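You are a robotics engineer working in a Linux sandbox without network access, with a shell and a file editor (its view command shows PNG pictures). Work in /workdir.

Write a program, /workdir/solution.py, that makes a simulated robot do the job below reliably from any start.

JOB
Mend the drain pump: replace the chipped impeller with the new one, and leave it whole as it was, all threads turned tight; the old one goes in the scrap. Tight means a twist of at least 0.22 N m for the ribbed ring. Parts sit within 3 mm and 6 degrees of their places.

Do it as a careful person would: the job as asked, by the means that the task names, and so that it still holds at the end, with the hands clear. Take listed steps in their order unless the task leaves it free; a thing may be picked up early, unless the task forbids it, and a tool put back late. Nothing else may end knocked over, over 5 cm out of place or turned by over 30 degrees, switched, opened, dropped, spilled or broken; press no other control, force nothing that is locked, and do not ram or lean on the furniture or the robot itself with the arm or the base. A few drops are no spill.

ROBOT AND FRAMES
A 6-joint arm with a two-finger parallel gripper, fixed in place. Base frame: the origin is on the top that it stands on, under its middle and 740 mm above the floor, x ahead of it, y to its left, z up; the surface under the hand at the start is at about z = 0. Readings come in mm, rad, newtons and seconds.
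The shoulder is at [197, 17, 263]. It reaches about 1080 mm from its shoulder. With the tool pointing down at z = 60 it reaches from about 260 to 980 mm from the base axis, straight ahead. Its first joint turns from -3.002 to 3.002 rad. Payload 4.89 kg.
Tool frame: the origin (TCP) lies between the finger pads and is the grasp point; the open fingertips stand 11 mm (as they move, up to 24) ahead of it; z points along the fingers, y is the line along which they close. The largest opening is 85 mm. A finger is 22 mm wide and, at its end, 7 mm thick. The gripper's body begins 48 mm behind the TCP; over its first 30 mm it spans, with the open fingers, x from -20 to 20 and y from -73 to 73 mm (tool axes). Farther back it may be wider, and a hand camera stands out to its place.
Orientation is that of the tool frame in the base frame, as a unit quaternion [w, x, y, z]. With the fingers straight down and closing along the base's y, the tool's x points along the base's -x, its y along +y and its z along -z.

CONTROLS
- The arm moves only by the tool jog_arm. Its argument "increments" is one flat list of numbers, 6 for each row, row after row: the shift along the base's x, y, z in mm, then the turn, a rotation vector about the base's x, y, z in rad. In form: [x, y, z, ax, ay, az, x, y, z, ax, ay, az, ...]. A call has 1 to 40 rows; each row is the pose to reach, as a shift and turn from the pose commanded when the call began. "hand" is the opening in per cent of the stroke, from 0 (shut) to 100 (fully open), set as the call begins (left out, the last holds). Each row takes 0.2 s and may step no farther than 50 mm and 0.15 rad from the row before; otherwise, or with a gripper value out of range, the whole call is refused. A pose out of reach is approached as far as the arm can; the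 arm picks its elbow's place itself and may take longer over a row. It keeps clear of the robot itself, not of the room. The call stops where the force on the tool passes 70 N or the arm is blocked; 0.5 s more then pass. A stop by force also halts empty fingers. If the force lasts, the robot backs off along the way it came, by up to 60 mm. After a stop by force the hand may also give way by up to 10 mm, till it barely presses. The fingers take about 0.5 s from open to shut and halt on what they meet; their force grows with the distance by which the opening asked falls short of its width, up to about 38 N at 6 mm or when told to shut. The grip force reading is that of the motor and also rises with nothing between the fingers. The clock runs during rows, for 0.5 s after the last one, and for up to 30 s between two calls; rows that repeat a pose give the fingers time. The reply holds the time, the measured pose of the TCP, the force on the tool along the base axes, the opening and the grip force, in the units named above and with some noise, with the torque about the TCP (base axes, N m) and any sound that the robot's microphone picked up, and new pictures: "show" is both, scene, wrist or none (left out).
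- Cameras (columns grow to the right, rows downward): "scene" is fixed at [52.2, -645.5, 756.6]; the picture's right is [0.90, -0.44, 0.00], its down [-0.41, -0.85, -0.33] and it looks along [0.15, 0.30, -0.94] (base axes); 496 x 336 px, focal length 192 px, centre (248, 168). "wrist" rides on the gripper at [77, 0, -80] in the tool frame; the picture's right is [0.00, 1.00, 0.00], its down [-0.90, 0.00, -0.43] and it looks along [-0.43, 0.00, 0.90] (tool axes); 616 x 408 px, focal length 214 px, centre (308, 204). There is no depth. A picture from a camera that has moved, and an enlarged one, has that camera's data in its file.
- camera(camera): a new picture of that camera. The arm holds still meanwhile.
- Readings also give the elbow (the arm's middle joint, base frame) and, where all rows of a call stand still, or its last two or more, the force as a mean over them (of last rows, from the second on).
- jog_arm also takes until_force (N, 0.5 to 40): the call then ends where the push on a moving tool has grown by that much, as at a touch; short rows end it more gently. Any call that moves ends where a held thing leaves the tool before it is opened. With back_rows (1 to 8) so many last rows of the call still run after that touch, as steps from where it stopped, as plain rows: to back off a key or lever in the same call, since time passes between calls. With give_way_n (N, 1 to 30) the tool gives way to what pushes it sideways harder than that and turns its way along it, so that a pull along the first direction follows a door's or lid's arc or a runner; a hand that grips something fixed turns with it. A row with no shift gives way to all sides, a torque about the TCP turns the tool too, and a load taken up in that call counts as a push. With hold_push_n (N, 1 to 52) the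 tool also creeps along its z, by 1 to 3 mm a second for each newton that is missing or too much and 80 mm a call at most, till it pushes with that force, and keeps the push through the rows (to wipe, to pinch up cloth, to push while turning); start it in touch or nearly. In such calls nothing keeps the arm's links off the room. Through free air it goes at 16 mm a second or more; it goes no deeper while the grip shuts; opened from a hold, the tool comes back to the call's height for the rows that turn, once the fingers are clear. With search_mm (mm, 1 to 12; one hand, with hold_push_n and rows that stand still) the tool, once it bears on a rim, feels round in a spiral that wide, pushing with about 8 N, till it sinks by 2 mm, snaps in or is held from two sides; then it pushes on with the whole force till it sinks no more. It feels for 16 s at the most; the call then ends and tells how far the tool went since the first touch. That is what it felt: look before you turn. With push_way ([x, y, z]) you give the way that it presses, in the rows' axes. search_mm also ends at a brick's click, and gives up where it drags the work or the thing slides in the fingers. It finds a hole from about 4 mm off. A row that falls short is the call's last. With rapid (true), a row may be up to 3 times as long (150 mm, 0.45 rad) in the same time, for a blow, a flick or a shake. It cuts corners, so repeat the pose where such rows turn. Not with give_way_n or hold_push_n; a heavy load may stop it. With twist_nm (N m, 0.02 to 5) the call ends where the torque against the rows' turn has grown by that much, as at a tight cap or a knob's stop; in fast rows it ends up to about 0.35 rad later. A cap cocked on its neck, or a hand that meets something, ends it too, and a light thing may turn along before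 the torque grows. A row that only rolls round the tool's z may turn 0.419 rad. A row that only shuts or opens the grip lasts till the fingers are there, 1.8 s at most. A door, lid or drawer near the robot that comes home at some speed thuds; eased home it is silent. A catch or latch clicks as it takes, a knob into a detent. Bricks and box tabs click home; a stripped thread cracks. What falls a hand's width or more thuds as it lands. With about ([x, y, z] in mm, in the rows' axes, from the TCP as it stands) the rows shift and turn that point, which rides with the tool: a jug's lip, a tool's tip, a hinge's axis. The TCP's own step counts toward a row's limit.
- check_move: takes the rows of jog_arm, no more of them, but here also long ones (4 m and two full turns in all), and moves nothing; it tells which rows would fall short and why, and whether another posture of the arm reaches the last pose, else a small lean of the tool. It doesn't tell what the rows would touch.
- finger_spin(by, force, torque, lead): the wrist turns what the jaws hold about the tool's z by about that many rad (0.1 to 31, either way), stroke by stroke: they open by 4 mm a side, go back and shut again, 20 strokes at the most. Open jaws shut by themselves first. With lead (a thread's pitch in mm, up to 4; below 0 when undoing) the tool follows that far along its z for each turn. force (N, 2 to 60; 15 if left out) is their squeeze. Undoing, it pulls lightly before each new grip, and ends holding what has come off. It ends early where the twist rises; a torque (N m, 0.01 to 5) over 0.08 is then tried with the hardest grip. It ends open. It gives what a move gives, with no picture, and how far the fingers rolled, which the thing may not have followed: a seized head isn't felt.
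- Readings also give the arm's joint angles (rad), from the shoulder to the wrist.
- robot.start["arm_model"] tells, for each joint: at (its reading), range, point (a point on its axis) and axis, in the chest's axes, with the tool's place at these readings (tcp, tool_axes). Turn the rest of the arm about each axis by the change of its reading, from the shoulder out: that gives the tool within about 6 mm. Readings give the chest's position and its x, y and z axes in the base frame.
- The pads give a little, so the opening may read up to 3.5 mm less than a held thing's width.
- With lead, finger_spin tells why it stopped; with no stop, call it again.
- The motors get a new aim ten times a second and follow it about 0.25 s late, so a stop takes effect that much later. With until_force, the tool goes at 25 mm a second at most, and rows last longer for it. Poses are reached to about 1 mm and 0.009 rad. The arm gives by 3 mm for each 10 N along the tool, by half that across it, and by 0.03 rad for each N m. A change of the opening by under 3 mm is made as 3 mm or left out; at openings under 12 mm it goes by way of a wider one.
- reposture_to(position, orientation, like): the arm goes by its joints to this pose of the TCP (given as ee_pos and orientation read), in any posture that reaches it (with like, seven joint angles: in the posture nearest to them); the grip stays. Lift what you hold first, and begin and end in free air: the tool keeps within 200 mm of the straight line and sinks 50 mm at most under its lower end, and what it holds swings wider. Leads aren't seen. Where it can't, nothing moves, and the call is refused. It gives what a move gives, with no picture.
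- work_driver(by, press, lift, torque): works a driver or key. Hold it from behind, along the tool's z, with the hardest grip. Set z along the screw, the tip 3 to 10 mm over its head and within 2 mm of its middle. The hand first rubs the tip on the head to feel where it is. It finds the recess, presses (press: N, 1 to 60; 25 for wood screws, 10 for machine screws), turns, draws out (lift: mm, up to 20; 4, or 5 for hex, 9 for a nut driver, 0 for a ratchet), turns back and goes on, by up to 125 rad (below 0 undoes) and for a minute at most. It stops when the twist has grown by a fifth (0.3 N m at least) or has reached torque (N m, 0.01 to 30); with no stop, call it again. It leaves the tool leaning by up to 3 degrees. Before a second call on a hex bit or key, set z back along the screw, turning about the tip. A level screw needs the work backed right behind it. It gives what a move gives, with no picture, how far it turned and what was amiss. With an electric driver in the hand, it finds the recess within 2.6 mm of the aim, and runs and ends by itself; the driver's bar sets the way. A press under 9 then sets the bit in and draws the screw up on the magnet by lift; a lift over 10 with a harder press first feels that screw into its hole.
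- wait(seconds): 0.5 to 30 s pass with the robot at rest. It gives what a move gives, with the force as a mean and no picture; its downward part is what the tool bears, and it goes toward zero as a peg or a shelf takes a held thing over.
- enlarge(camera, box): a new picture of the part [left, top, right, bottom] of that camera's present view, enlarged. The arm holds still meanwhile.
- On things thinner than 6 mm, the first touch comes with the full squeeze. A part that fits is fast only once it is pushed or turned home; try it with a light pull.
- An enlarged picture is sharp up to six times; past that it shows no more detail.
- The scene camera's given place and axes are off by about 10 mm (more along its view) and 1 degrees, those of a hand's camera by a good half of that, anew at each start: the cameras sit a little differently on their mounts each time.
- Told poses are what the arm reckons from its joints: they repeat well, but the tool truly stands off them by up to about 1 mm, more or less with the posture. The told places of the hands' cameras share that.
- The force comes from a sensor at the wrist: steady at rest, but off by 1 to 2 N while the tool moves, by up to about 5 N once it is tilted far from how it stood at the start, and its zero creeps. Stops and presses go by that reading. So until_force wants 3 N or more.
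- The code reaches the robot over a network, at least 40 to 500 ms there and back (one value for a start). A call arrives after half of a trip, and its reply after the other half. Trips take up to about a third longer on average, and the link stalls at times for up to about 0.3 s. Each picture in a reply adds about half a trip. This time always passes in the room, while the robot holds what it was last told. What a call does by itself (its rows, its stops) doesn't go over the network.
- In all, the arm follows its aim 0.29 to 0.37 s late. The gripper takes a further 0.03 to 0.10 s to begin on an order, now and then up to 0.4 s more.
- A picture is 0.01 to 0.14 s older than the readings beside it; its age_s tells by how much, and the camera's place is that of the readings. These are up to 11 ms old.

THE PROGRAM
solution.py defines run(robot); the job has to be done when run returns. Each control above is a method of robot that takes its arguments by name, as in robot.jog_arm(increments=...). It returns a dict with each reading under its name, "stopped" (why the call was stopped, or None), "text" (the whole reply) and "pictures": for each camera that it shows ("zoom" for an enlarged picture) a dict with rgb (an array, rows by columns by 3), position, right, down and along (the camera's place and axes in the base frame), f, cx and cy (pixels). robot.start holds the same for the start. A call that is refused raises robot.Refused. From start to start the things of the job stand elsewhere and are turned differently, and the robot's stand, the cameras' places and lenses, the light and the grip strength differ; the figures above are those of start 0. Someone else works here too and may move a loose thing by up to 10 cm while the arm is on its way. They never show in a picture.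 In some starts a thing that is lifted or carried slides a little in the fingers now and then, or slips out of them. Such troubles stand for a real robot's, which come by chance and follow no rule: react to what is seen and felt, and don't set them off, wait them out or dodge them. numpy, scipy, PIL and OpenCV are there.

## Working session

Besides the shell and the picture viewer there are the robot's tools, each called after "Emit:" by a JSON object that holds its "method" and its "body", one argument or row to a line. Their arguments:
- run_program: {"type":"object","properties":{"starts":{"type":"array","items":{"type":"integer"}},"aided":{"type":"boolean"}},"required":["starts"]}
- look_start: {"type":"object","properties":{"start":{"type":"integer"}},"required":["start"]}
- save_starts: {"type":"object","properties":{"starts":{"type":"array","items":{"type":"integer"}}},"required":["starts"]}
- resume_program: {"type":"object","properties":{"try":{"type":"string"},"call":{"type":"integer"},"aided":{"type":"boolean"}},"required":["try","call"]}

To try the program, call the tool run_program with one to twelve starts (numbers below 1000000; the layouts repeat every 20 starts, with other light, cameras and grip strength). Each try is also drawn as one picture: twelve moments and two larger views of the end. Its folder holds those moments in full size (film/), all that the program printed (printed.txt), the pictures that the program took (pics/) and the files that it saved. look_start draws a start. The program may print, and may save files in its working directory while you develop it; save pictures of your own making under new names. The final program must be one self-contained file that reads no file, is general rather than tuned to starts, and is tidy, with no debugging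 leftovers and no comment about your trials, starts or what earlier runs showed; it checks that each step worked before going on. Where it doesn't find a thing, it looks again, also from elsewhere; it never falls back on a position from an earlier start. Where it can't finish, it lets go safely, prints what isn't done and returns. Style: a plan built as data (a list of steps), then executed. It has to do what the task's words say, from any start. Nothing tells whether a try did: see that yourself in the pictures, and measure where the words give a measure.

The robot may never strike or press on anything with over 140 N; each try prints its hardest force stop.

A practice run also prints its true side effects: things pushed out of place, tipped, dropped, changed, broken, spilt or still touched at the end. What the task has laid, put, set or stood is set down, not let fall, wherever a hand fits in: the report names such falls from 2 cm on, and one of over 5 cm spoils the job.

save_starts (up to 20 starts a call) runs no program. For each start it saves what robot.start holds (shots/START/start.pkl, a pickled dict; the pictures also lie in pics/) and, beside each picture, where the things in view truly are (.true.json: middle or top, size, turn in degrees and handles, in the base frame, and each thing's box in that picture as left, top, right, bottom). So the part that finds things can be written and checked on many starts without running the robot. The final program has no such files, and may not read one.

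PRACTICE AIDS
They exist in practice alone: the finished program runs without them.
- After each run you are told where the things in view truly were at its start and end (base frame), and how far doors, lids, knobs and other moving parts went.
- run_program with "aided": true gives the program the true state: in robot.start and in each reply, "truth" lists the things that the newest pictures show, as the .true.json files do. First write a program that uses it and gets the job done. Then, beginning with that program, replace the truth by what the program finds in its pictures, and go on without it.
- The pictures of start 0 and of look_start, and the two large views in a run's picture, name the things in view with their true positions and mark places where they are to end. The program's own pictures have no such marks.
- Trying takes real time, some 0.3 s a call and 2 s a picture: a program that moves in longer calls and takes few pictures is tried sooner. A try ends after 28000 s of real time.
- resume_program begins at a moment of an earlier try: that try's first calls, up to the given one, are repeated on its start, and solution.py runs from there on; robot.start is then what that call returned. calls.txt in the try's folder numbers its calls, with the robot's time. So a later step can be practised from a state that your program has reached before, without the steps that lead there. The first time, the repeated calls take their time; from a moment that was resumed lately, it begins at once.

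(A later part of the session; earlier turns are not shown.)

```bash
cd /workdir && cut -c1-190 $(ls -d runs/*| tail -1)/dev.txt
```

```text
   0 ===== find_pump ()
  35 find_pump ()  -> None
  35 ===== survey ()
  50    match 0 new impeller score 0.73 colour 1.00 [310.15, -581.67, 0.0, 0.72] 
  50 search (new impeller,[254.72, -400.26, 0.0])  -> [310.15, -581.67, 0.0, 0.72]
  52 find_tray ()  -> [248.72, -757.11, 0.0]
  65    match 1 housing score 0.69 colour 0.81 [255.14, -399.81, 77.03, 1.57] 
  65 locate (housing)  -> [255.14, -399.81, 77.03, 1.57]
  70    match 2 ring score 0.50 colour 0.54 [254.72, -400.26, 65.89, 0.0] 
  70 locate (ring)  -> [254.72, -400.26, 65.89, 0.0]
  75 lower (88.00) (4,1.50) -> True | tcp [255.3, -400.3, 96.1] yaw 0.00 gap 78.5 Fz 0.8 Tz 0.03
  76 ===== put_aside (ring)
  77    match 3 ring score 0.54 colour 0.57 [254.72, -400.26, 65.96, 0.0] 
  77 locate (ring)  -> [254.72, -400.26, 65.96, 0.0]
  77 free_spot (ring)  -> [164.72, -550.26, 0.0]
  83   lower (99.60) (4) -> False | tcp [254.2, -400.2, 99.2] yaw 0.00 gap 78.5 Fz -0.1 Tz 0.01
  86  grasp (ring)  -> None | tcp [255.0, -400.3, 100.6] yaw 0.00 gap 58.0 Fz 2.0 Tz -0.05
 107  spin () (-4.20,1.00) ->  | tcp [255.3, -400.0, 102.9] yaw 1.05 gap 71.6 Fz -0.8 Tz -0.01
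 130  spin () (-4.20,1.00) ->  | tcp [255.2, -399.8, 102.4] yaw 1.04 gap 71.6 Fz -1.4 Tz 0.0
 152  spin () (-4.20,1.00) -> it has come off its thread and is still held | tcp [254.9, -400.4, 107.0] yaw 1.05 gap 57.2 Fz -0.6 Tz -0.01
 158 take (ring)  -> -1.05 | tcp [254.8, -400.1, 183.3] yaw 1.05 gap 57.2 Fz -0.2 Tz -0.02
 171  lower (15.00) (4,2.50) -> True | tcp [164.8, -550.2, 30.3] yaw 0.01 gap 57.2 Fz 0.9 Tz 0.01
 175 set_down ([164.72, -550.26, 0.0],-1.05)  -> None | tcp [164.7, -550.3, 90.9] yaw 0.01 gap 78.5 Fz -0.3 Tz -0.01
 176    match 4 ring score 0.71 colour 0.95 [164.66, -549.73, 0.0, -1.04] 
 176 locate (ring)  -> [164.66, -549.73, 0.0, -1.04]
 176 ===== put_aside (housing)
 185    match 5 housing score 0.78 colour 0.96 [254.87, -399.7, 77.68, 1.56] 
 185 locate (housing)  -> [254.87, -399.7, 77.68, 1.56]
 185 free_spot (housing)  -> [404.72, -160.26, 0.0]
 197   lower (118.68) (4) -> False | tcp [254.8, -400.2, 119.0] yaw -0.01 gap 69.8 Fz 0.4 Tz 0.01
 201  grasp (housing)  -> None | tcp [254.6, -399.4, 118.3] yaw -0.01 gap 42.1 Fz 0.3 Tz 0.01
 206 take (housing)  -> 1.57 | tcp [255.0, -400.1, 151.9] yaw -0.01 gap 42.1 Fz -1.2 Tz -0.01
 220  lower (26.00) (4,2.50) -> True | tcp [405.0, -160.9, 40.3] yaw -0.01 gap 42.1 Fz 0.2 Tz -0.01
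 224 set_down ([404.72, -160.26, 0.0],1.57)  -> None | tcp [404.6, -160.4, 100.1] yaw -0.01 gap 70.9 Fz -0.7 Tz -0.01
 225    match 6 housing score 0.76 colour 0.94 [404.63, -160.48, 0.0, 1.58] 
 225 locate (housing)  -> [404.63, -160.48, 0.0, 1.58]
 225 ===== scrap (chipped impeller)
 236    match 7 chipped impeller score 0.60 colour 1.00 [254.79, -399.86, 83.65, -0.01] 
 236 locate (chipped impeller)  -> [254.79, -399.86, 83.65, -0.01]
 238    match 8 chipped impeller score 0.60 colour 1.00 [255.2, -400.01, 82.97, -0.01] 
 238 locate (chipped impeller)  -> [255.2, -400.01, 82.97, -0.01]
 244   lower (120.77) (4) -> False | tcp [255.3, -399.2, 120.8] yaw -0.01 gap 34.9 Fz 0.2 Tz 0.0
 247  grasp (chipped impeller)  -> None | tcp [255.2, -400.2, 121.0] yaw -0.01 gap 14.0 Fz 0.7 Tz 0.0
 251 take (chipped impeller)  -> 0.00 | tcp [255.1, -400.2, 150.8] yaw -0.01 gap 14.0 Fz -1.1 Tz -0.02
 256 find_tray ()  -> [247.37, -761.65, 0.0]
 267  lower (26.80) (4,2.50) -> True | tcp [247.1, -760.9, 41.1] yaw 0.01 gap 14.0 Fz -0.1 Tz 0.01
 271 set_down ([247.37, -761.65, 4.0],0.00)  -> None | tcp [247.1, -760.5, 100.7] yaw 0.01 gap 34.9 Fz -0.6 Tz -0.01
 272    match 9 chipped impeller score 0.60 colour 1.00 [246.54, -760.41, 4.0, 0.01] 
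 272 locate (chipped impeller)  -> [246.54, -760.41, 4.0, 0.01]
 272 ===== fit (new impeller)
 280    match 10 new impeller score 0.75 colour 1.00 [309.1, -580.93, 0.0, 0.72] 
 280 locate (new impeller)  -> [309.1, -580.93, 0.0, 0.72]
 286   lower (37.80) (4) -> False | tcp [309.2, -581.3, 37.6] yaw 0.72 gap 34.9 Fz -0.4 Tz 0.01
 288     match 11 new impeller score 0.65 colour 0.94 [309.05, -580.71, 0.0, 0.71] 
 291  grasp (new impeller)  -> None | tcp [309.2, -580.6, 37.4] yaw 0.72 gap 14.0 Fz 0.0 Tz 0.0
 292 take (new impeller)  -> 0.00 | tcp [308.9, -580.2, 67.9] yaw 0.72 gap 14.0 Fz -0.9 Tz -0.02
 299    match 12 new impeller score 0.50 colour 0.40 [253.79, -399.5, 116.35, -0.02] 
 299 pose_in_hand (new impeller,-0.01)  -> [253.79, -399.5, 116.35, -0.02]
 303  lower (131.85,10) (2) -> False | tcp [254.9, -400.8, 134.2] yaw -0.00 gap 14.0 Fz 7.2 Tz 0.01
 303 feel_down ([255.33, -400.95, 143.35],133.35) (10) -> 0.85 | tcp [254.9, -400.8, 134.2] yaw -0.00 gap 14.0 Fz 7.2 Tz 0.01
 314 press_home (121.35)  -> None | tcp [255.0, -400.6, 120.3] yaw -0.00 gap 14.0 Fz 34.9 Tz 0.01
 319    match 13 new impeller score 0.71 colour 1.00 [254.1, -400.31, 85.17, -0.01] 
 319 locate (new impeller)  -> [254.1, -400.31, 85.17, -0.01]
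 319 straighten (new impeller)  -> None
 319 ===== fit (housing)
 329    match 14 housing score 0.78 colour 0.95 [404.7, -160.38, 0.0, 1.58] 
 329 locate (housing)  -> [404.7, -160.38, 0.0, 1.58]
 336   lower (41.00) (4) -> False | tcp [404.6, -160.2, 40.9] yaw 0.01 gap 70.9 Fz -0.3 Tz 0.0
 336     match 15 housing score 0.60 colour 0.73 [404.29, -160.08, 0.0, 1.59] 
 338  grasp (housing)  -> None | tcp [404.5, -160.3, 41.3] yaw 0.01 gap 42.1 Fz -0.4 Tz -0.01
 340 take (housing)  -> 1.57 | tcp [404.3, -160.3, 71.3] yaw 0.01 gap 42.1 Fz -0.9 Tz -0.02
 347    match 16 housing score 0.63 colour 0.68 [254.61, -399.7, 124.2, 1.72] 
 347 pose_in_hand (housing,1.57)  -> [254.61, -399.7, 124.2, 1.72]
 355  lower (116.80,5) (2) -> False | tcp [254.2, -400.6, 118.3] yaw -0.15 gap 41.8 Fz 3.4 Tz 0.0
 355 feel_down ([254.29, -401.0, 154.47],118.30) (5) -> -0.00 | tcp [254.2, -400.6, 118.3] yaw -0.15 gap 41.8 Fz 3.4 Tz 0.0
 360    match 17 housing score 0.78 colour 0.96 [254.49, -400.61, 77.77, 1.57] 
 360 locate (housing)  -> [254.49, -400.61, 77.77, 1.57]
 360 straighten (housing)  -> None
 360 ===== fit (ring)
 371    match 18 ring score 0.71 colour 0.94 [164.8, -549.96, 0.0, -1.04] 
 371 locate (ring)  -> [164.8, -549.96, 0.0, -1.04]
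 376   lower (30.00) (4) -> False | tcp [164.3, -550.0, 30.0] yaw 0.00 gap 78.5 Fz -0.8 Tz 0.01
 380     match 19 ring score 0.74 colour 0.96 [164.63, -549.97, 0.0, -1.04] 
 382  grasp (ring)  -> None | tcp [165.4, -549.9, 30.0] yaw 0.00 gap 57.2 Fz 0.2 Tz 0.01
 384 take (ring)  -> -1.04 | tcp [165.4, -549.8, 59.6] yaw 0.00 gap 56.9 Fz -1.6 Tz -0.03
 390    match 20 ring score 0.70 colour 1.00 [253.04, -400.27, 158.61, -1.04] 
 390 pose_in_hand (ring,-1.04)  -> [253.04, -400.27, 158.61, -1.04]
 401  lower (100.79,5) (2) -> True | tcp [255.3, -400.8, 105.8] yaw -0.00 gap 56.9 Fz -1.1 Tz 0.02
 404  stir ([255.14, -401.13, 179.06],0.90)  -> None | tcp [255.4, -400.9, 102.8] yaw -0.00 gap 56.9 Fz 0.3 Tz -0.01
 406  lower (100.79,5) (2) -> True | tcp [255.6, -400.2, 101.8] yaw 0.00 gap 56.9 Fz -0.1 Tz -0.01
 406 feel_down ([255.14, -401.13, 179.06],102.29) (5) -> -0.49 | tcp [255.6, -400.2, 101.8] yaw 0.00 gap 56.9 Fz -0.1 Tz -0.01
 412    match 21 ring score 0.54 colour 0.55 [254.72, -400.26, 72.04, 0.0] 
 412 locate (ring)  -> [254.72, -400.26, 72.04, 0.0]
 412 straighten (ring)  -> None
 412 ===== tighten ()
 415    match 22 housing score 0.72 colour 0.81 [254.68, -399.98, 77.5, 1.56] 
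 415 locate (housing)  -> [254.68, -399.98, 77.5, 1.56]
 415 straighten (housing)  -> None
 429 spin () (3.10,0.33) ->  | tcp [257.1, -400.1, 99.6] yaw -3.10 gap 71.3 Fz -1.2 Tz -0.01
 454 spin () (3.10,0.33) ->  | tcp [255.5, -400.4, 99.1] yaw -3.03 gap 71.3 Fz -0.1 Tz 0.01
 472 spin () (3.10,0.33) ->  | tcp [255.3, -400.6, 97.9] yaw -4.04 gap 70.9 Fz -0.3 Tz -0.01
 498 spin () (3.10,0.33) ->  | tcp [255.1, -400.2, 99.2] yaw -3.98 gap 72.0 Fz -0.2 Tz 0.01
 521 spin () (3.10,0.33) -> the twist at the wrist rose to the torque asked for | tcp [255.0, -400.2, 101.2] yaw -1.71 gap 71.6 Fz -0.7 Tz -0.02
 527 bears_twist ()  -> True | tcp [255.1, -400.0, 100.6] yaw -1.71 gap 78.8 Fz -0.7 Tz 0.0
 538    match 23 housing score 0.69 colour 0.80 [254.91, -400.21, 77.19, 1.57] 
 538 locate (housing)  -> [254.91, -400.21, 77.19, 1.57]
 543    match 24 ring score 0.55 colour 0.56 [254.72, -400.26, 66.51, 0.0] 
 543 locate (ring)  -> [254.72, -400.26, 66.51, 0.0]
 543 ===== withdraw ()
 547 PRINT The pump is mended.
```

```bash
cd /workdir && cat mk.sh && wc -l src/*.py && cat src/a_view.py
```

```text
#!/bin/sh
cd /workdir; cat src/a_view.py src/b_parts.py src/c_hand.py src/d_job.py "$@" > solution.py; python3 -c "import ast;ast.parse(open('solution.py').read())"; wc -l solution.py
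  277 src/a_view.py
  102 src/aided.py
   99 src/b_parts.py
  161 src/c_hand.py
  439 src/d_job.py
   18 src/x_reach.py
   48 src/z_dev.py
 1144 total
"""Mend the drain pump: swap the chipped impeller for the new one.

Lengths are in mm, angles in rad, forces in N; places are in the base frame.
"""
import math
from contextlib import suppress
from dataclasses import dataclass
from functools import cached_property

import cv2
import numpy as np
from scipy import ndimage
from scipy.optimize import least_squares, minimize
from scipy.spatial.transform import Rotation

X, Y, Z = np.eye(3)

# The pump, measured from its axis and from the bench.
SCREWS = np.array([[x, y, 9.2] for x in (-35, 35) for y in (-55, 55)])
PLATE_RADIUS = 85.0
MOTOR = [(48.0, 66.0), (27.0, 101.0)]  # radius and top of the body, and of the neck with the shaft
PITCH = 3.0
TWIST = 0.33  # N m on the ring: half as much again as the job asks for

HOVER = 60.0  # over the grip: the hand looks at a part from there
CRUISE = 195.0  # a held part clears the pump at this height of the TCP
HIGH = 350.0  # the hand clears everything on the bench at this height
ATTEMPTS = 6


class Setback(Exception):
    """Something went amiss, and the step has to be begun anew."""


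class Trouble(Exception):
    """A step cannot be finished."""


def turn(axis, angle):
    return Rotation.from_rotvec(np.asarray(axis, float) * angle).as_matrix()


def rotvec(matrix):
    return Rotation.from_matrix(matrix).as_rotvec()


def wrap(angle, period=2 * math.pi):
    return (angle + period / 2) % period - period / 2


def at(xy, z):
    return np.array([xy[0], xy[1], z], float)


def flat_distance(a, b):
    return math.hypot(a[0] - b[0], a[1] - b[1])


def circle(count):
    """So many level unit vectors, evenly spread."""
    angles = np.linspace(0, 2 * math.pi, count, endpoint=False)
    return np.stack([np.cos(angles), np.sin(angles), 0 * angles], 1)


# ---------------------------------------------------------------- pictures

def hsv(rgb):
    return np.moveaxis(cv2.cvtColor(rgb, cv2.COLOR_RGB2HSV), -1, 0)


def tint_of(picture):
    """Gains for red, green and blue that give the green bench its standard colour."""
    rgb = picture["rgb"].astype(np.float32) / 255
    hue, sat, val = hsv(rgb)
    bench = (hue > 70) & (hue < 175) & (sat > 0.12) & (val > 0.15)
    if bench.mean() < 0.02:
        return np.ones(3)
    return np.array([0.39, 0.5, 0.39]) / np.median(rgb[bench], 0)


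class View:
    """A picture with the place and axes (right, down, along) of its camera."""

    def __init__(self, picture, mount_error=np.zeros(6), tint=None):
        self.picture = picture
        self.tint = tint
        told = np.stack([picture["right"], picture["down"], picture["along"]], 1)
        self.origin = np.asarray(picture["position"], float) + told @ mount_error[:3]
        self.axes = told @ Rotation.from_rotvec(mount_error[3:]).as_matrix()
        self.f = picture["f"]
        self.centre = np.array([picture["cx"], picture["cy"]])
        self.strengths = {}

    @cached_property
    def rgb(self):
        tint = tint_of(self.picture) if self.tint is None else self.tint
        return (self.picture["rgb"] * tint / 255).astype(np.float32)

    @cached_property
    def masks(self):
        """Masks of the colours that tell the things apart."""
        hue, sat, val = hsv(cv2.GaussianBlur(self.rgb, (0, 0), 0.7))
        bench = (hue > 85) & (hue < 170) & (sat > 0.13) & (val > 0.08)
        return {
            "bench": bench,
            "blue": (hue > 195) & (hue < 245) & (sat > 0.27) & (val > 0.12),
            "red": ((hue < 14) | (hue > 340)) & (sat > 0.42) & (val > 0.15),
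            "orange": (hue >= 14) & (hue < 44) & (sat > 0.42) & (val > 0.15),
            "pale": ~bench & (sat < 0.33) & (val > 0.4),
        }

    def edge_strength(self, blur):
        """Products (uu, uv, vv) of the brightness slopes, blurred by so many pixels."""
        if blur not in self.strengths:
            v, u = np.gradient(cv2.GaussianBlur(np.log(self.rgb + 0.04), (0, 0), blur), axis=(0, 1))
            self.strengths[blur] = np.stack([u * u, u * v, v * v], -1).mean(2) * np.float32(blur ** 2)
        return self.strengths[blur]

    def depth(self, points):
        return (points - self.origin) @ self.axes[:, 2]

    def project(self, points):
        local = (points - self.origin) @ self.axes
        return self.centre + self.f * local[..., :2] / np.maximum(local[..., 2:], 1e-3)

    def on_level(self, pixel, z):
        """The point of the level z that shows at this pixel."""
        ray = self.axes @ np.append((pixel - self.centre) / self.f, 1.0)
        return self.origin + ray * (z - self.origin[2]) / min(ray[2], -1e-6)

    def sample(self, image, points):
        """The image's values where a grid of points shows; 0 outside the picture."""
        uv = np.clip(self.project(points) - 0.5, -9, 9999).astype(np.float32)
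        return cv2.remap(image, uv[..., 0], uv[..., 1], cv2.INTER_LINEAR)


class Grid:
    """A square of cells on one level, rows along x and columns along y."""

    def __init__(self, middle, half, cell):
        self.cell = cell
        steps = np.arange(-half, half + cell / 2, cell)
        x, y = np.meshgrid(middle[0] + steps, middle[1] + steps, indexing="ij")
        self.points = np.stack([x, y, np.full_like(x, middle[2])], -1)

    def place(self, index):
        return self.points[0, 0] + at(index, 0) * self.cell


def blobs(mask, smallest):
    """The connected patches of a mask that have at least so many cells."""
    labels, count = ndimage.label(mask)
    sizes = np.bincount(labels.ravel())
    return [labels == i for i in range(1, count + 1) if sizes[i] >= smallest]


def grown(mask, cells):
    disc = cv2.getStructuringElement(cv2.MORPH_ELLIPSE, (2 * cells + 1, 2 * cells + 1))
    return cv2.dilate(mask.astype(np.uint8), disc) > 0


def closed(mask, cells):
    return ~grown(~grown(mask, cells), cells)


def sightings(view, colour, z, size):
    """The places of the patches of a colour that lie on the bench and have about this size."""
    found = []
    for blob in blobs(closed(view.masks[colour], 2), 12):
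        outline = cv2.convexHull(np.argwhere(blob)[:, ::-1].astype(np.float32))[:, 0] + 0.5
        middle, sides, _ = cv2.minAreaRect(np.float32([view.on_level(pixel, z)[:2] for pixel in outline]))
        border = grown(blob, 6) & ~grown(blob, 2)
        if 0.6 * size < min(sides) and max(sides) < 2.5 * size and view.masks["bench"][border].mean() > 0.4:
            found.append(at(middle, 0))
    return found


def pump_sightings(view):
    """(likeness, place) of each blue plate that lies on the bench."""
    masks = view.masks
    found = []
    for blob in blobs(closed(masks["blue"], 3), 25):
        rows, columns = np.nonzero(blob)
        place = view.on_level(np.array([columns.mean(), rows.mean()]) + 0.5, 10.0)
        if flat_distance(place, (0, 0)) > 1100:
            continue
        scale = view.f / view.depth(place)
        if not 30 < max(np.ptp(rows), np.ptp(columns)) / scale < 230:
            continue
        near = grown(blob, 2 + int(30 * scale))
        border = grown(blob, 2 + int(12 * scale)) & ~grown(blob, 2)
        on_bench = masks["bench"][border].mean()
        if on_bench > 0.25:
            found.append((on_bench + 0.5 * (masks["red"] & near).any(), at(place, 0)))
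    return found


def screw_heads(view, pump):
    """The places of the round heads that interrupt the blue plate."""
    grid = Grid(at(pump, SCREWS[0, 2]), 110, 0.25)
    top = cv2.GaussianBlur(view.sample(view.rgb, grid.points), (0, 0), 1.0)
    blueness = (top[..., 2] - top[..., 0]) / (top[..., 2] + top[..., 0] + 0.04)
    if not (blueness > 0.15).any():
        return []
    plate = blueness > 0.55 * np.median(blueness[blueness > 0.15])
    heads = []
    for blob in blobs(ndimage.binary_fill_holes(plate) & ~plate, 25 / grid.cell ** 2):
        cells = np.argwhere(blob)
        spread = np.sqrt(np.linalg.eigvalsh(np.cov(cells.T))) * grid.cell
        if spread[1] < 2.7 and spread[1] < 1.25 * spread[0]:
            heads.append(grid.place(cells.mean(0)))
    return heads


def plate_pose(heads):
    """(middle, heading) of four heads that form the plate's rectangle, or None."""
    if len(heads) != 4:
        return None
    middle = np.mean(heads, 0)
    long_side = np.linalg.svd((heads - middle)[:, :2])[2][0]
    heading = wrap(math.atan2(-long_side[0], long_side[1]), math.pi)
    corners = np.abs((heads - middle) @ turn(Z, heading))[:, :2]
    if np.abs(corners - np.abs(SCREWS[:, :2])).max() > 5:
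        return None
    return at(middle, 0), heading


def calibrate(views, pump, heading):
    """Fit the camera's mount error and the pump's place to views of the screws."""
    sightings = []
    for view in views:
        for head in screw_heads(view, pump):
            gaps = np.linalg.norm(pump + SCREWS @ turn(Z, heading).T - head, axis=1)
            if gaps.min() < 30:
                sightings.append((view.picture, gaps.argmin(), view.project(head)))

    def misses(guess):
        screws = at(guess[6:8], 0) + SCREWS @ turn(Z, guess[8]).T
        out = []
        for picture, screw, pixel in sightings:
            view = View(picture, guess[:6])
            out.extend((view.project(screws[screw]) - pixel) * view.depth(screws[screw]) / view.f)
        return out

    if len(sightings) < 2.5 * len(views):
        return None
    fit = least_squares(misses, np.r_[np.zeros(6), pump[:2], heading], loss="soft_l1", f_scale=0.2,
                        x_scale=[1, 1, 1, 0.004, 0.004, 0.004, 1, 1, 0.01])
    if np.median(np.abs(fit.fun)) > 0.35:
        return None
    return fit.x[:6], at(fit.x[6:8], 0), fit.x[8]


class Space:
    """The room over the bench: a cell is free if some view shows the bare bench through it."""

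    CELL = 10.0

    def __init__(self, views, middle, left_out):
        self.corner = at(middle, 0) + self.CELL * np.array([-45, -45, 0.5])
        points = self.corner + self.CELL * np.moveaxis(np.indices((91, 91, 30)), 0, -1)
        free = np.zeros(points.shape[:-1], bool)
        for view in views:
            bench = cv2.medianBlur(view.masks["bench"].astype(np.uint8), 5)
            free |= view.sample(bench, points.reshape(-1, 30, 3)).reshape(free.shape) > 0
        for place, radius in left_out:
            free |= np.linalg.norm(points[..., :2] - place[:2], axis=-1) < radius
        self.distances = (ndimage.distance_transform_edt(free) - 0.5) * self.CELL

    def room(self, points, cylinders):
        """The distance of each point from the cells that are taken and from (place, radius, top)."""
        room = ndimage.map_coordinates(self.distances, ((points - self.corner) / self.CELL).T,
                                       order=1, mode="nearest")
        for place, radius, top in cylinders:
            beside = np.linalg.norm(points[:, :2] - place[:2], axis=1) - radius
            room = np.minimum(room, np.hypot(np.maximum(beside, 0), np.maximum(points[:, 2] - top, 0)))
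        return room
```

```bash
cd /workdir && cat src/b_parts.py src/c_hand.py
```

```text
# ---------------------------------------------------------------- the parts
# A pose is (x, y, z, yaw) of the middle of a part's underside. An edge is a list of
# (point, tangent, side) in the part's frame; it shows only to a camera on that side.

def rim(radius, z, x=0.0, near_half=False):
    """A level circle, of which all shows or only the half that is nearer to the camera."""
    outward = circle(16 + int(1.5 * radius))
    side = outward if near_half else np.tile(Z, (len(outward), 1))
    return np.stack([[x, 0, z] + radius * outward, np.cross(Z, outward), side], 1)


def vanes(z):
    """The long upper edges of an impeller's four vanes."""
    one = np.array([[[r, y, z], X, Z] for r in np.linspace(8.5, 15, 6) for y in (-1.3, 1.3)])
    return np.concatenate([one @ turn(Z, i * math.pi / 2).T for i in range(4)])


@dataclass(frozen=True, eq=False)
class Part:
    name: str
    colour: str
    edges: np.ndarray
    radius: float
    height: float
    symmetry: float  # the turn after which it looks the same; 0 if it is round
    width: float  # between the shut fingers
    opening: float  # of the fingers that go round it
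    grip: float  # the TCP's height over its underside
    seat: float  # its underside's height in the finished pump
    rest: float  # the height to which it sinks on the pump under a light push


HUB_AND_DISC = [rim(6.9, 24), rim(3.2, 24), rim(15.8, 1, near_half=True)]
OLD = Part("chipped impeller", "orange", np.concatenate(HUB_AND_DISC + [vanes(8.5)]), radius=16, height=24,
           symmetry=math.pi / 2, width=14, opening=35, grip=37.8, seat=84, rest=96)
NEW = Part("new impeller", "pale", np.concatenate(HUB_AND_DISC + [vanes(12.5)]), radius=16, height=24,
           symmetry=math.pi / 2, width=14, opening=35, grip=37.8, seat=84, rest=96)
HOUSING = Part("housing", "pale",
               np.concatenate([rim(7.9, 66, 5), rim(10, 66, 5), rim(4.4, 56, -13.2), rim(6.4, 56, -13.2),
                               rim(21, 36, near_half=True), rim(24.5, 2, near_half=True)]), radius=24.5, height=66,
               symmetry=2 * math.pi, width=42, opening=70, grip=41, seat=78, rest=78)
RING = Part("ring", "red", np.concatenate([rim(21.5, 20), rim(28.3, 20), rim(28.3, 0, near_half=True)]),
            radius=29, height=20, symmetry=0, width=57, opening=78, grip=30, seat=66, rest=72)
RING_ROUND_HOUSING = np.concatenate([rim(21.5, 20, near_half=True), rim(28.3, 20, near_half=True), rim(28.3, 0, near_half=True)])
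TRAY_WIDTH, TRAY_RIM, TRAY_FLOOR = 100.0, 24.0, 4.0


def turn_between(part, pose, goal):
    """The smallest turn about the vertical that makes the part stand as in the goal."""
    return wrap(goal[3] - pose[3], part.symmetry) if part.symmetry else 0.0


def edge_scores(view, edges, poses, blur):
    """How well the picture shows the edges at each pose, from 0 to 1; blur is in mm."""
    strength = view.edge_strength(max(0.8, round(blur * view.f / view.depth(poses[0, :3]), 1)))
    scores = []
    for batch in np.array_split(poses, 1 + len(poses) // 1000):
        turns = Rotation.from_rotvec(batch[:, 3:] * Z).as_matrix().transpose(0, 2, 1)
        points, tangents, sides = (edges[:, i] @ turns for i in range(3))
        points += batch[:, None, :3]
        u, v = np.moveaxis(view.project(points + 0.1 * tangents) - view.project(points), -1, 0)
        uu, uv, vv = np.moveaxis(view.sample(strength, points), -1, 0)
        across = np.sqrt(np.abs(uu * v * v - 2 * uv * u * v + vv * u * u) / (u * u + v * v + 1e-12))
        along = np.sqrt(np.abs(uu + vv - across ** 2))
        step = np.maximum(across - along, 0)
        sight = view.origin - points
        shows = np.clip(5 * (sight * sides).sum(-1) / np.linalg.norm(sight, axis=-1), 0, 1)
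        scores.append((shows * step / (step + 0.03)).sum(1) / shows.sum(1))
    return np.concatenate(scores)


def fit_pose(view, edges, guess, spread):
    """(score, pose) of the best match within the spread round the guess."""
    steps = np.array([1.0, 1.0, 1.5, 0.08])
    ranges = [step * np.arange(-(half // step), half // step + 1) for half, step in zip(spread, steps)]
    poses = guess + np.stack(np.meshgrid(*ranges, indexing="ij"), -1)
    scores = edge_scores(view, edges, poses.reshape(-1, 4), 0.55).reshape(poses.shape[:-1])
    peaks = scores == ndimage.maximum_filter(scores, 3)
    moves = np.diag(steps)[np.array(spread) > 0]
    simplex = 0.4 * np.vstack([np.zeros(len(moves)), np.eye(len(moves))])
    fits = []
    for pose in poses[peaks][np.argsort(-scores[peaks])[:4]]:
        for blur in (0.4, 0.2):
            best = minimize(lambda m: -edge_scores(view, edges, (pose + m @ moves)[None], blur)[0],
                            simplex[0], method="Nelder-Mead",
                            options={"initial_simplex": simplex, "xatol": 0.02, "fatol": 1e-3})
            pose = pose + best.x @ moves
        fits.append((-best.fun, pose))
    return max(fits, key=lambda fit: fit[0])


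def match(view, part, edges, guess, spread):
    """The part's pose near the guess, or None if the view doesn't show its edges and colour there."""
    score, pose = fit_pose(view, edges, guess, spread)
    points = pose[:3] + edges[:, 0] @ turn(Z, pose[3]).T
    coloured = view.sample(grown(view.masks[part.colour], 3).astype(np.uint8), points[None])
    return pose if score > 0.35 and coloured.mean() > 0.25 else None


# ---------------------------------------------------------------- the hand

STRAIGHT_DOWN = np.diag([-1.0, 1.0, -1.0])
PALM = 48.0
FULL_GAP = 85.0
WRIST_RANGE = 2.8


def pointing_down(yaw):
    return turn(Z, yaw) @ STRAIGHT_DOWN


def hand_balls(place, yaw, gap):
    """Middles and radii of balls that cover the fingers, the gripper and its camera."""
    finger = np.array([[0, gap / 2 + 5, 10, 12], [0, gap / 2 + 16, -20, 16], [0, 53, -58, 20]])
    balls = np.vstack([finger, finger * [1, -1, 1, 1], [[0, 0, -90, 45], [0, 0, -170, 55], [77, 0, -95, 30]]])
    return place + balls[:, :3] @ pointing_down(yaw).T, balls[:, 3]


class Hand:
    """The arm, its gripper and its camera. Keeps track of the pose last commanded."""

    def __init__(self, robot):
        self.robot = robot
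        self.reading = robot.start
        self.aim, self.aim_axes = self.place, self.axes
        self.lens = robot.start["pictures"]["wrist"]
        told = View(self.lens)
        self.mount = self.axes.T @ (told.origin - self.place), self.axes.T @ told.axes
        self.mount_error = np.zeros(6)
        self.tint = tint_of(self.lens)

    @property
    def place(self):
        return np.array(self.reading["ee_pos"], float)

    @property
    def axes(self):
        w, x, y, z = self.reading["orientation"]
        return Rotation.from_quat([x, y, z, w]).as_matrix()

    @property
    def gap(self):
        return self.reading["finger_gap"]

    @property
    def push(self):
        return self.reading["force"][2]

    @property
    def twist(self):
        return self.reading["torque"][2]

    @property
    def yaw(self):
        """The turn about the vertical, counted so that it never jumps within the wrist's range."""
        joints = self.reading["joint angles"]
        by_joints = joints[0] - joints[-1]
        roll = self.aim_axes @ STRAIGHT_DOWN
        return by_joints + wrap(math.atan2(roll[1, 0] - roll[0, 1], roll[0, 0] + roll[1, 1]) - by_joints)

    def wrist_yaw(self, place, yaw):
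        """The same direction as the wrist reaches it at this place, or None if it doesn't."""
        swing = wrap(math.atan2(place[1], place[0]) - math.atan2(self.aim[1], self.aim[0]))
        middle = self.reading["joint angles"][0] + swing
        roll = wrap(yaw - middle)
        return middle + roll if abs(roll) < WRIST_RANGE else None

    def reaches(self, places):
        rows = [np.r_[place - self.aim, 0, 0, 0] for place in places]
        return "would fall short" not in self.robot.check_move(increments=np.ravel(rows).tolist())

    def rebase(self):
        self.aim, self.aim_axes = self.place, self.axes

    def run_rows(self, poses, **options):
        """Pass through these (place, axes); True if a touch or the arm's reach ended that early."""
        for first in range(0, len(poses), 40):
            batch = poses[first:first + 40]
            rows = [np.r_[place - self.aim, rotvec(axes @ self.aim_axes.T)] for place, axes in batch]
            self.reading = self.robot.jog_arm(increments=np.ravel(rows).tolist(), **options)
            self.aim, self.aim_axes = batch[-1]
            stopped = self.reading["stopped"]
            if stopped or "out of reach" in self.reading["text"]:
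                self.rebase()
                if stopped and ("until_force" not in options or "left the tool" in stopped):
                    raise Setback(stopped)
                return True
        return False

    def move(self, place=None, axes=None, step=35.0, rest=0, **options):
        """Go along a straight line, then stand still for so many rows."""
        place = self.aim if place is None else np.asarray(place, float)
        axes = self.aim_axes if axes is None else axes
        shift, swing = place - self.aim, rotvec(axes @ self.aim_axes.T)
        count = max(1, math.ceil(np.linalg.norm(shift) / step), math.ceil(np.linalg.norm(swing) / 0.14))
        poses = [(self.aim + shift * i / count, turn(swing, i / count) @ self.aim_axes)
                 for i in range(1, count + 1)]
        return self.run_rows(poses + poses[-1:] * rest, **options)

    def go(self, place, yaw=None, step=35.0):
        """Move through free air, pointing down; True if the arm fell short."""
        yaw = self.yaw if yaw is None else yaw
        if abs(yaw - self.yaw) > 2.8:
            self.move((self.aim + place) / 2, pointing_down((self.yaw + yaw) / 2), step)
        return self.move(place, pointing_down(yaw), step)

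    def rise(self, z, step=35.0):
        if self.aim[2] < z - 1:
            self.move(at(self.aim, z), step=step)

    def centre_on(self, place):
        """Trim the last tenths of a millimetre, which the joints' friction leaves."""
        for _ in range(3):
            miss = at(place[:2] - self.place[:2], 0)
            if np.linalg.norm(miss) < 0.35:
                break
            self.move(self.aim + 0.6 * miss)

    def lower(self, z, force=5.0, step=3.0):
        """Sink to the height z; True if something was touched before."""
        return self.move(at(self.aim, z), step=step, until_force=force)

    def stir(self, middle, radius):
        """Slide once round a small circle, with a light push on what is underneath."""
        middle = at(middle, self.place[2] - 2.5)
        self.run_rows([(middle + radius * way, self.aim_axes) for way in [*circle(12), X, 0 * X]])

    def roll(self, angle, rest=0):
        self.move(axes=turn(Z, angle) @ self.aim_axes, rest=rest)

    def open(self, gap):
        self.move(rest=2, hand=100 * gap / FULL_GAP)

    def shut(self):
        self.move(rest=3, hand=0)

    def spin(self, by, torque):
        """Turn the ring along its thread, clockwise from above; returns why that ended early."""
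        self.reading = self.robot.finger_spin(by=by, force=30, torque=torque, lead=math.copysign(PITCH, by))
        self.rebase()
        return self.reading["stopped"] or ""

    def look(self):
        picture = self.robot.camera(camera="wrist")["pictures"]["wrist"]
        self.tint = tint_of(picture)
        return View(picture, self.mount_error, self.tint)

    def look_at(self, point, radius):
        """An enlarged view of everything within the radius round the point."""
        right, down, along = (self.axes @ self.mount[1]).T
        whole = View({**self.lens, "position": self.place + self.axes @ self.mount[0],
                      "right": right, "down": down, "along": along}, self.mount_error)
        size = np.array(self.lens["rgb"].shape[1::-1])
        half = np.minimum(radius * whole.f / max(whole.depth(point), 1) * size / size[1], size / 2)
        middle = np.clip(whole.project(point), half, size - half)
        box = np.rint(np.r_[middle - half, middle + half]).astype(int).tolist()
        picture = self.robot.enlarge(camera="wrist", box=box)["pictures"]["zoom"]
        return View(picture, self.mount_error, self.tint)
```

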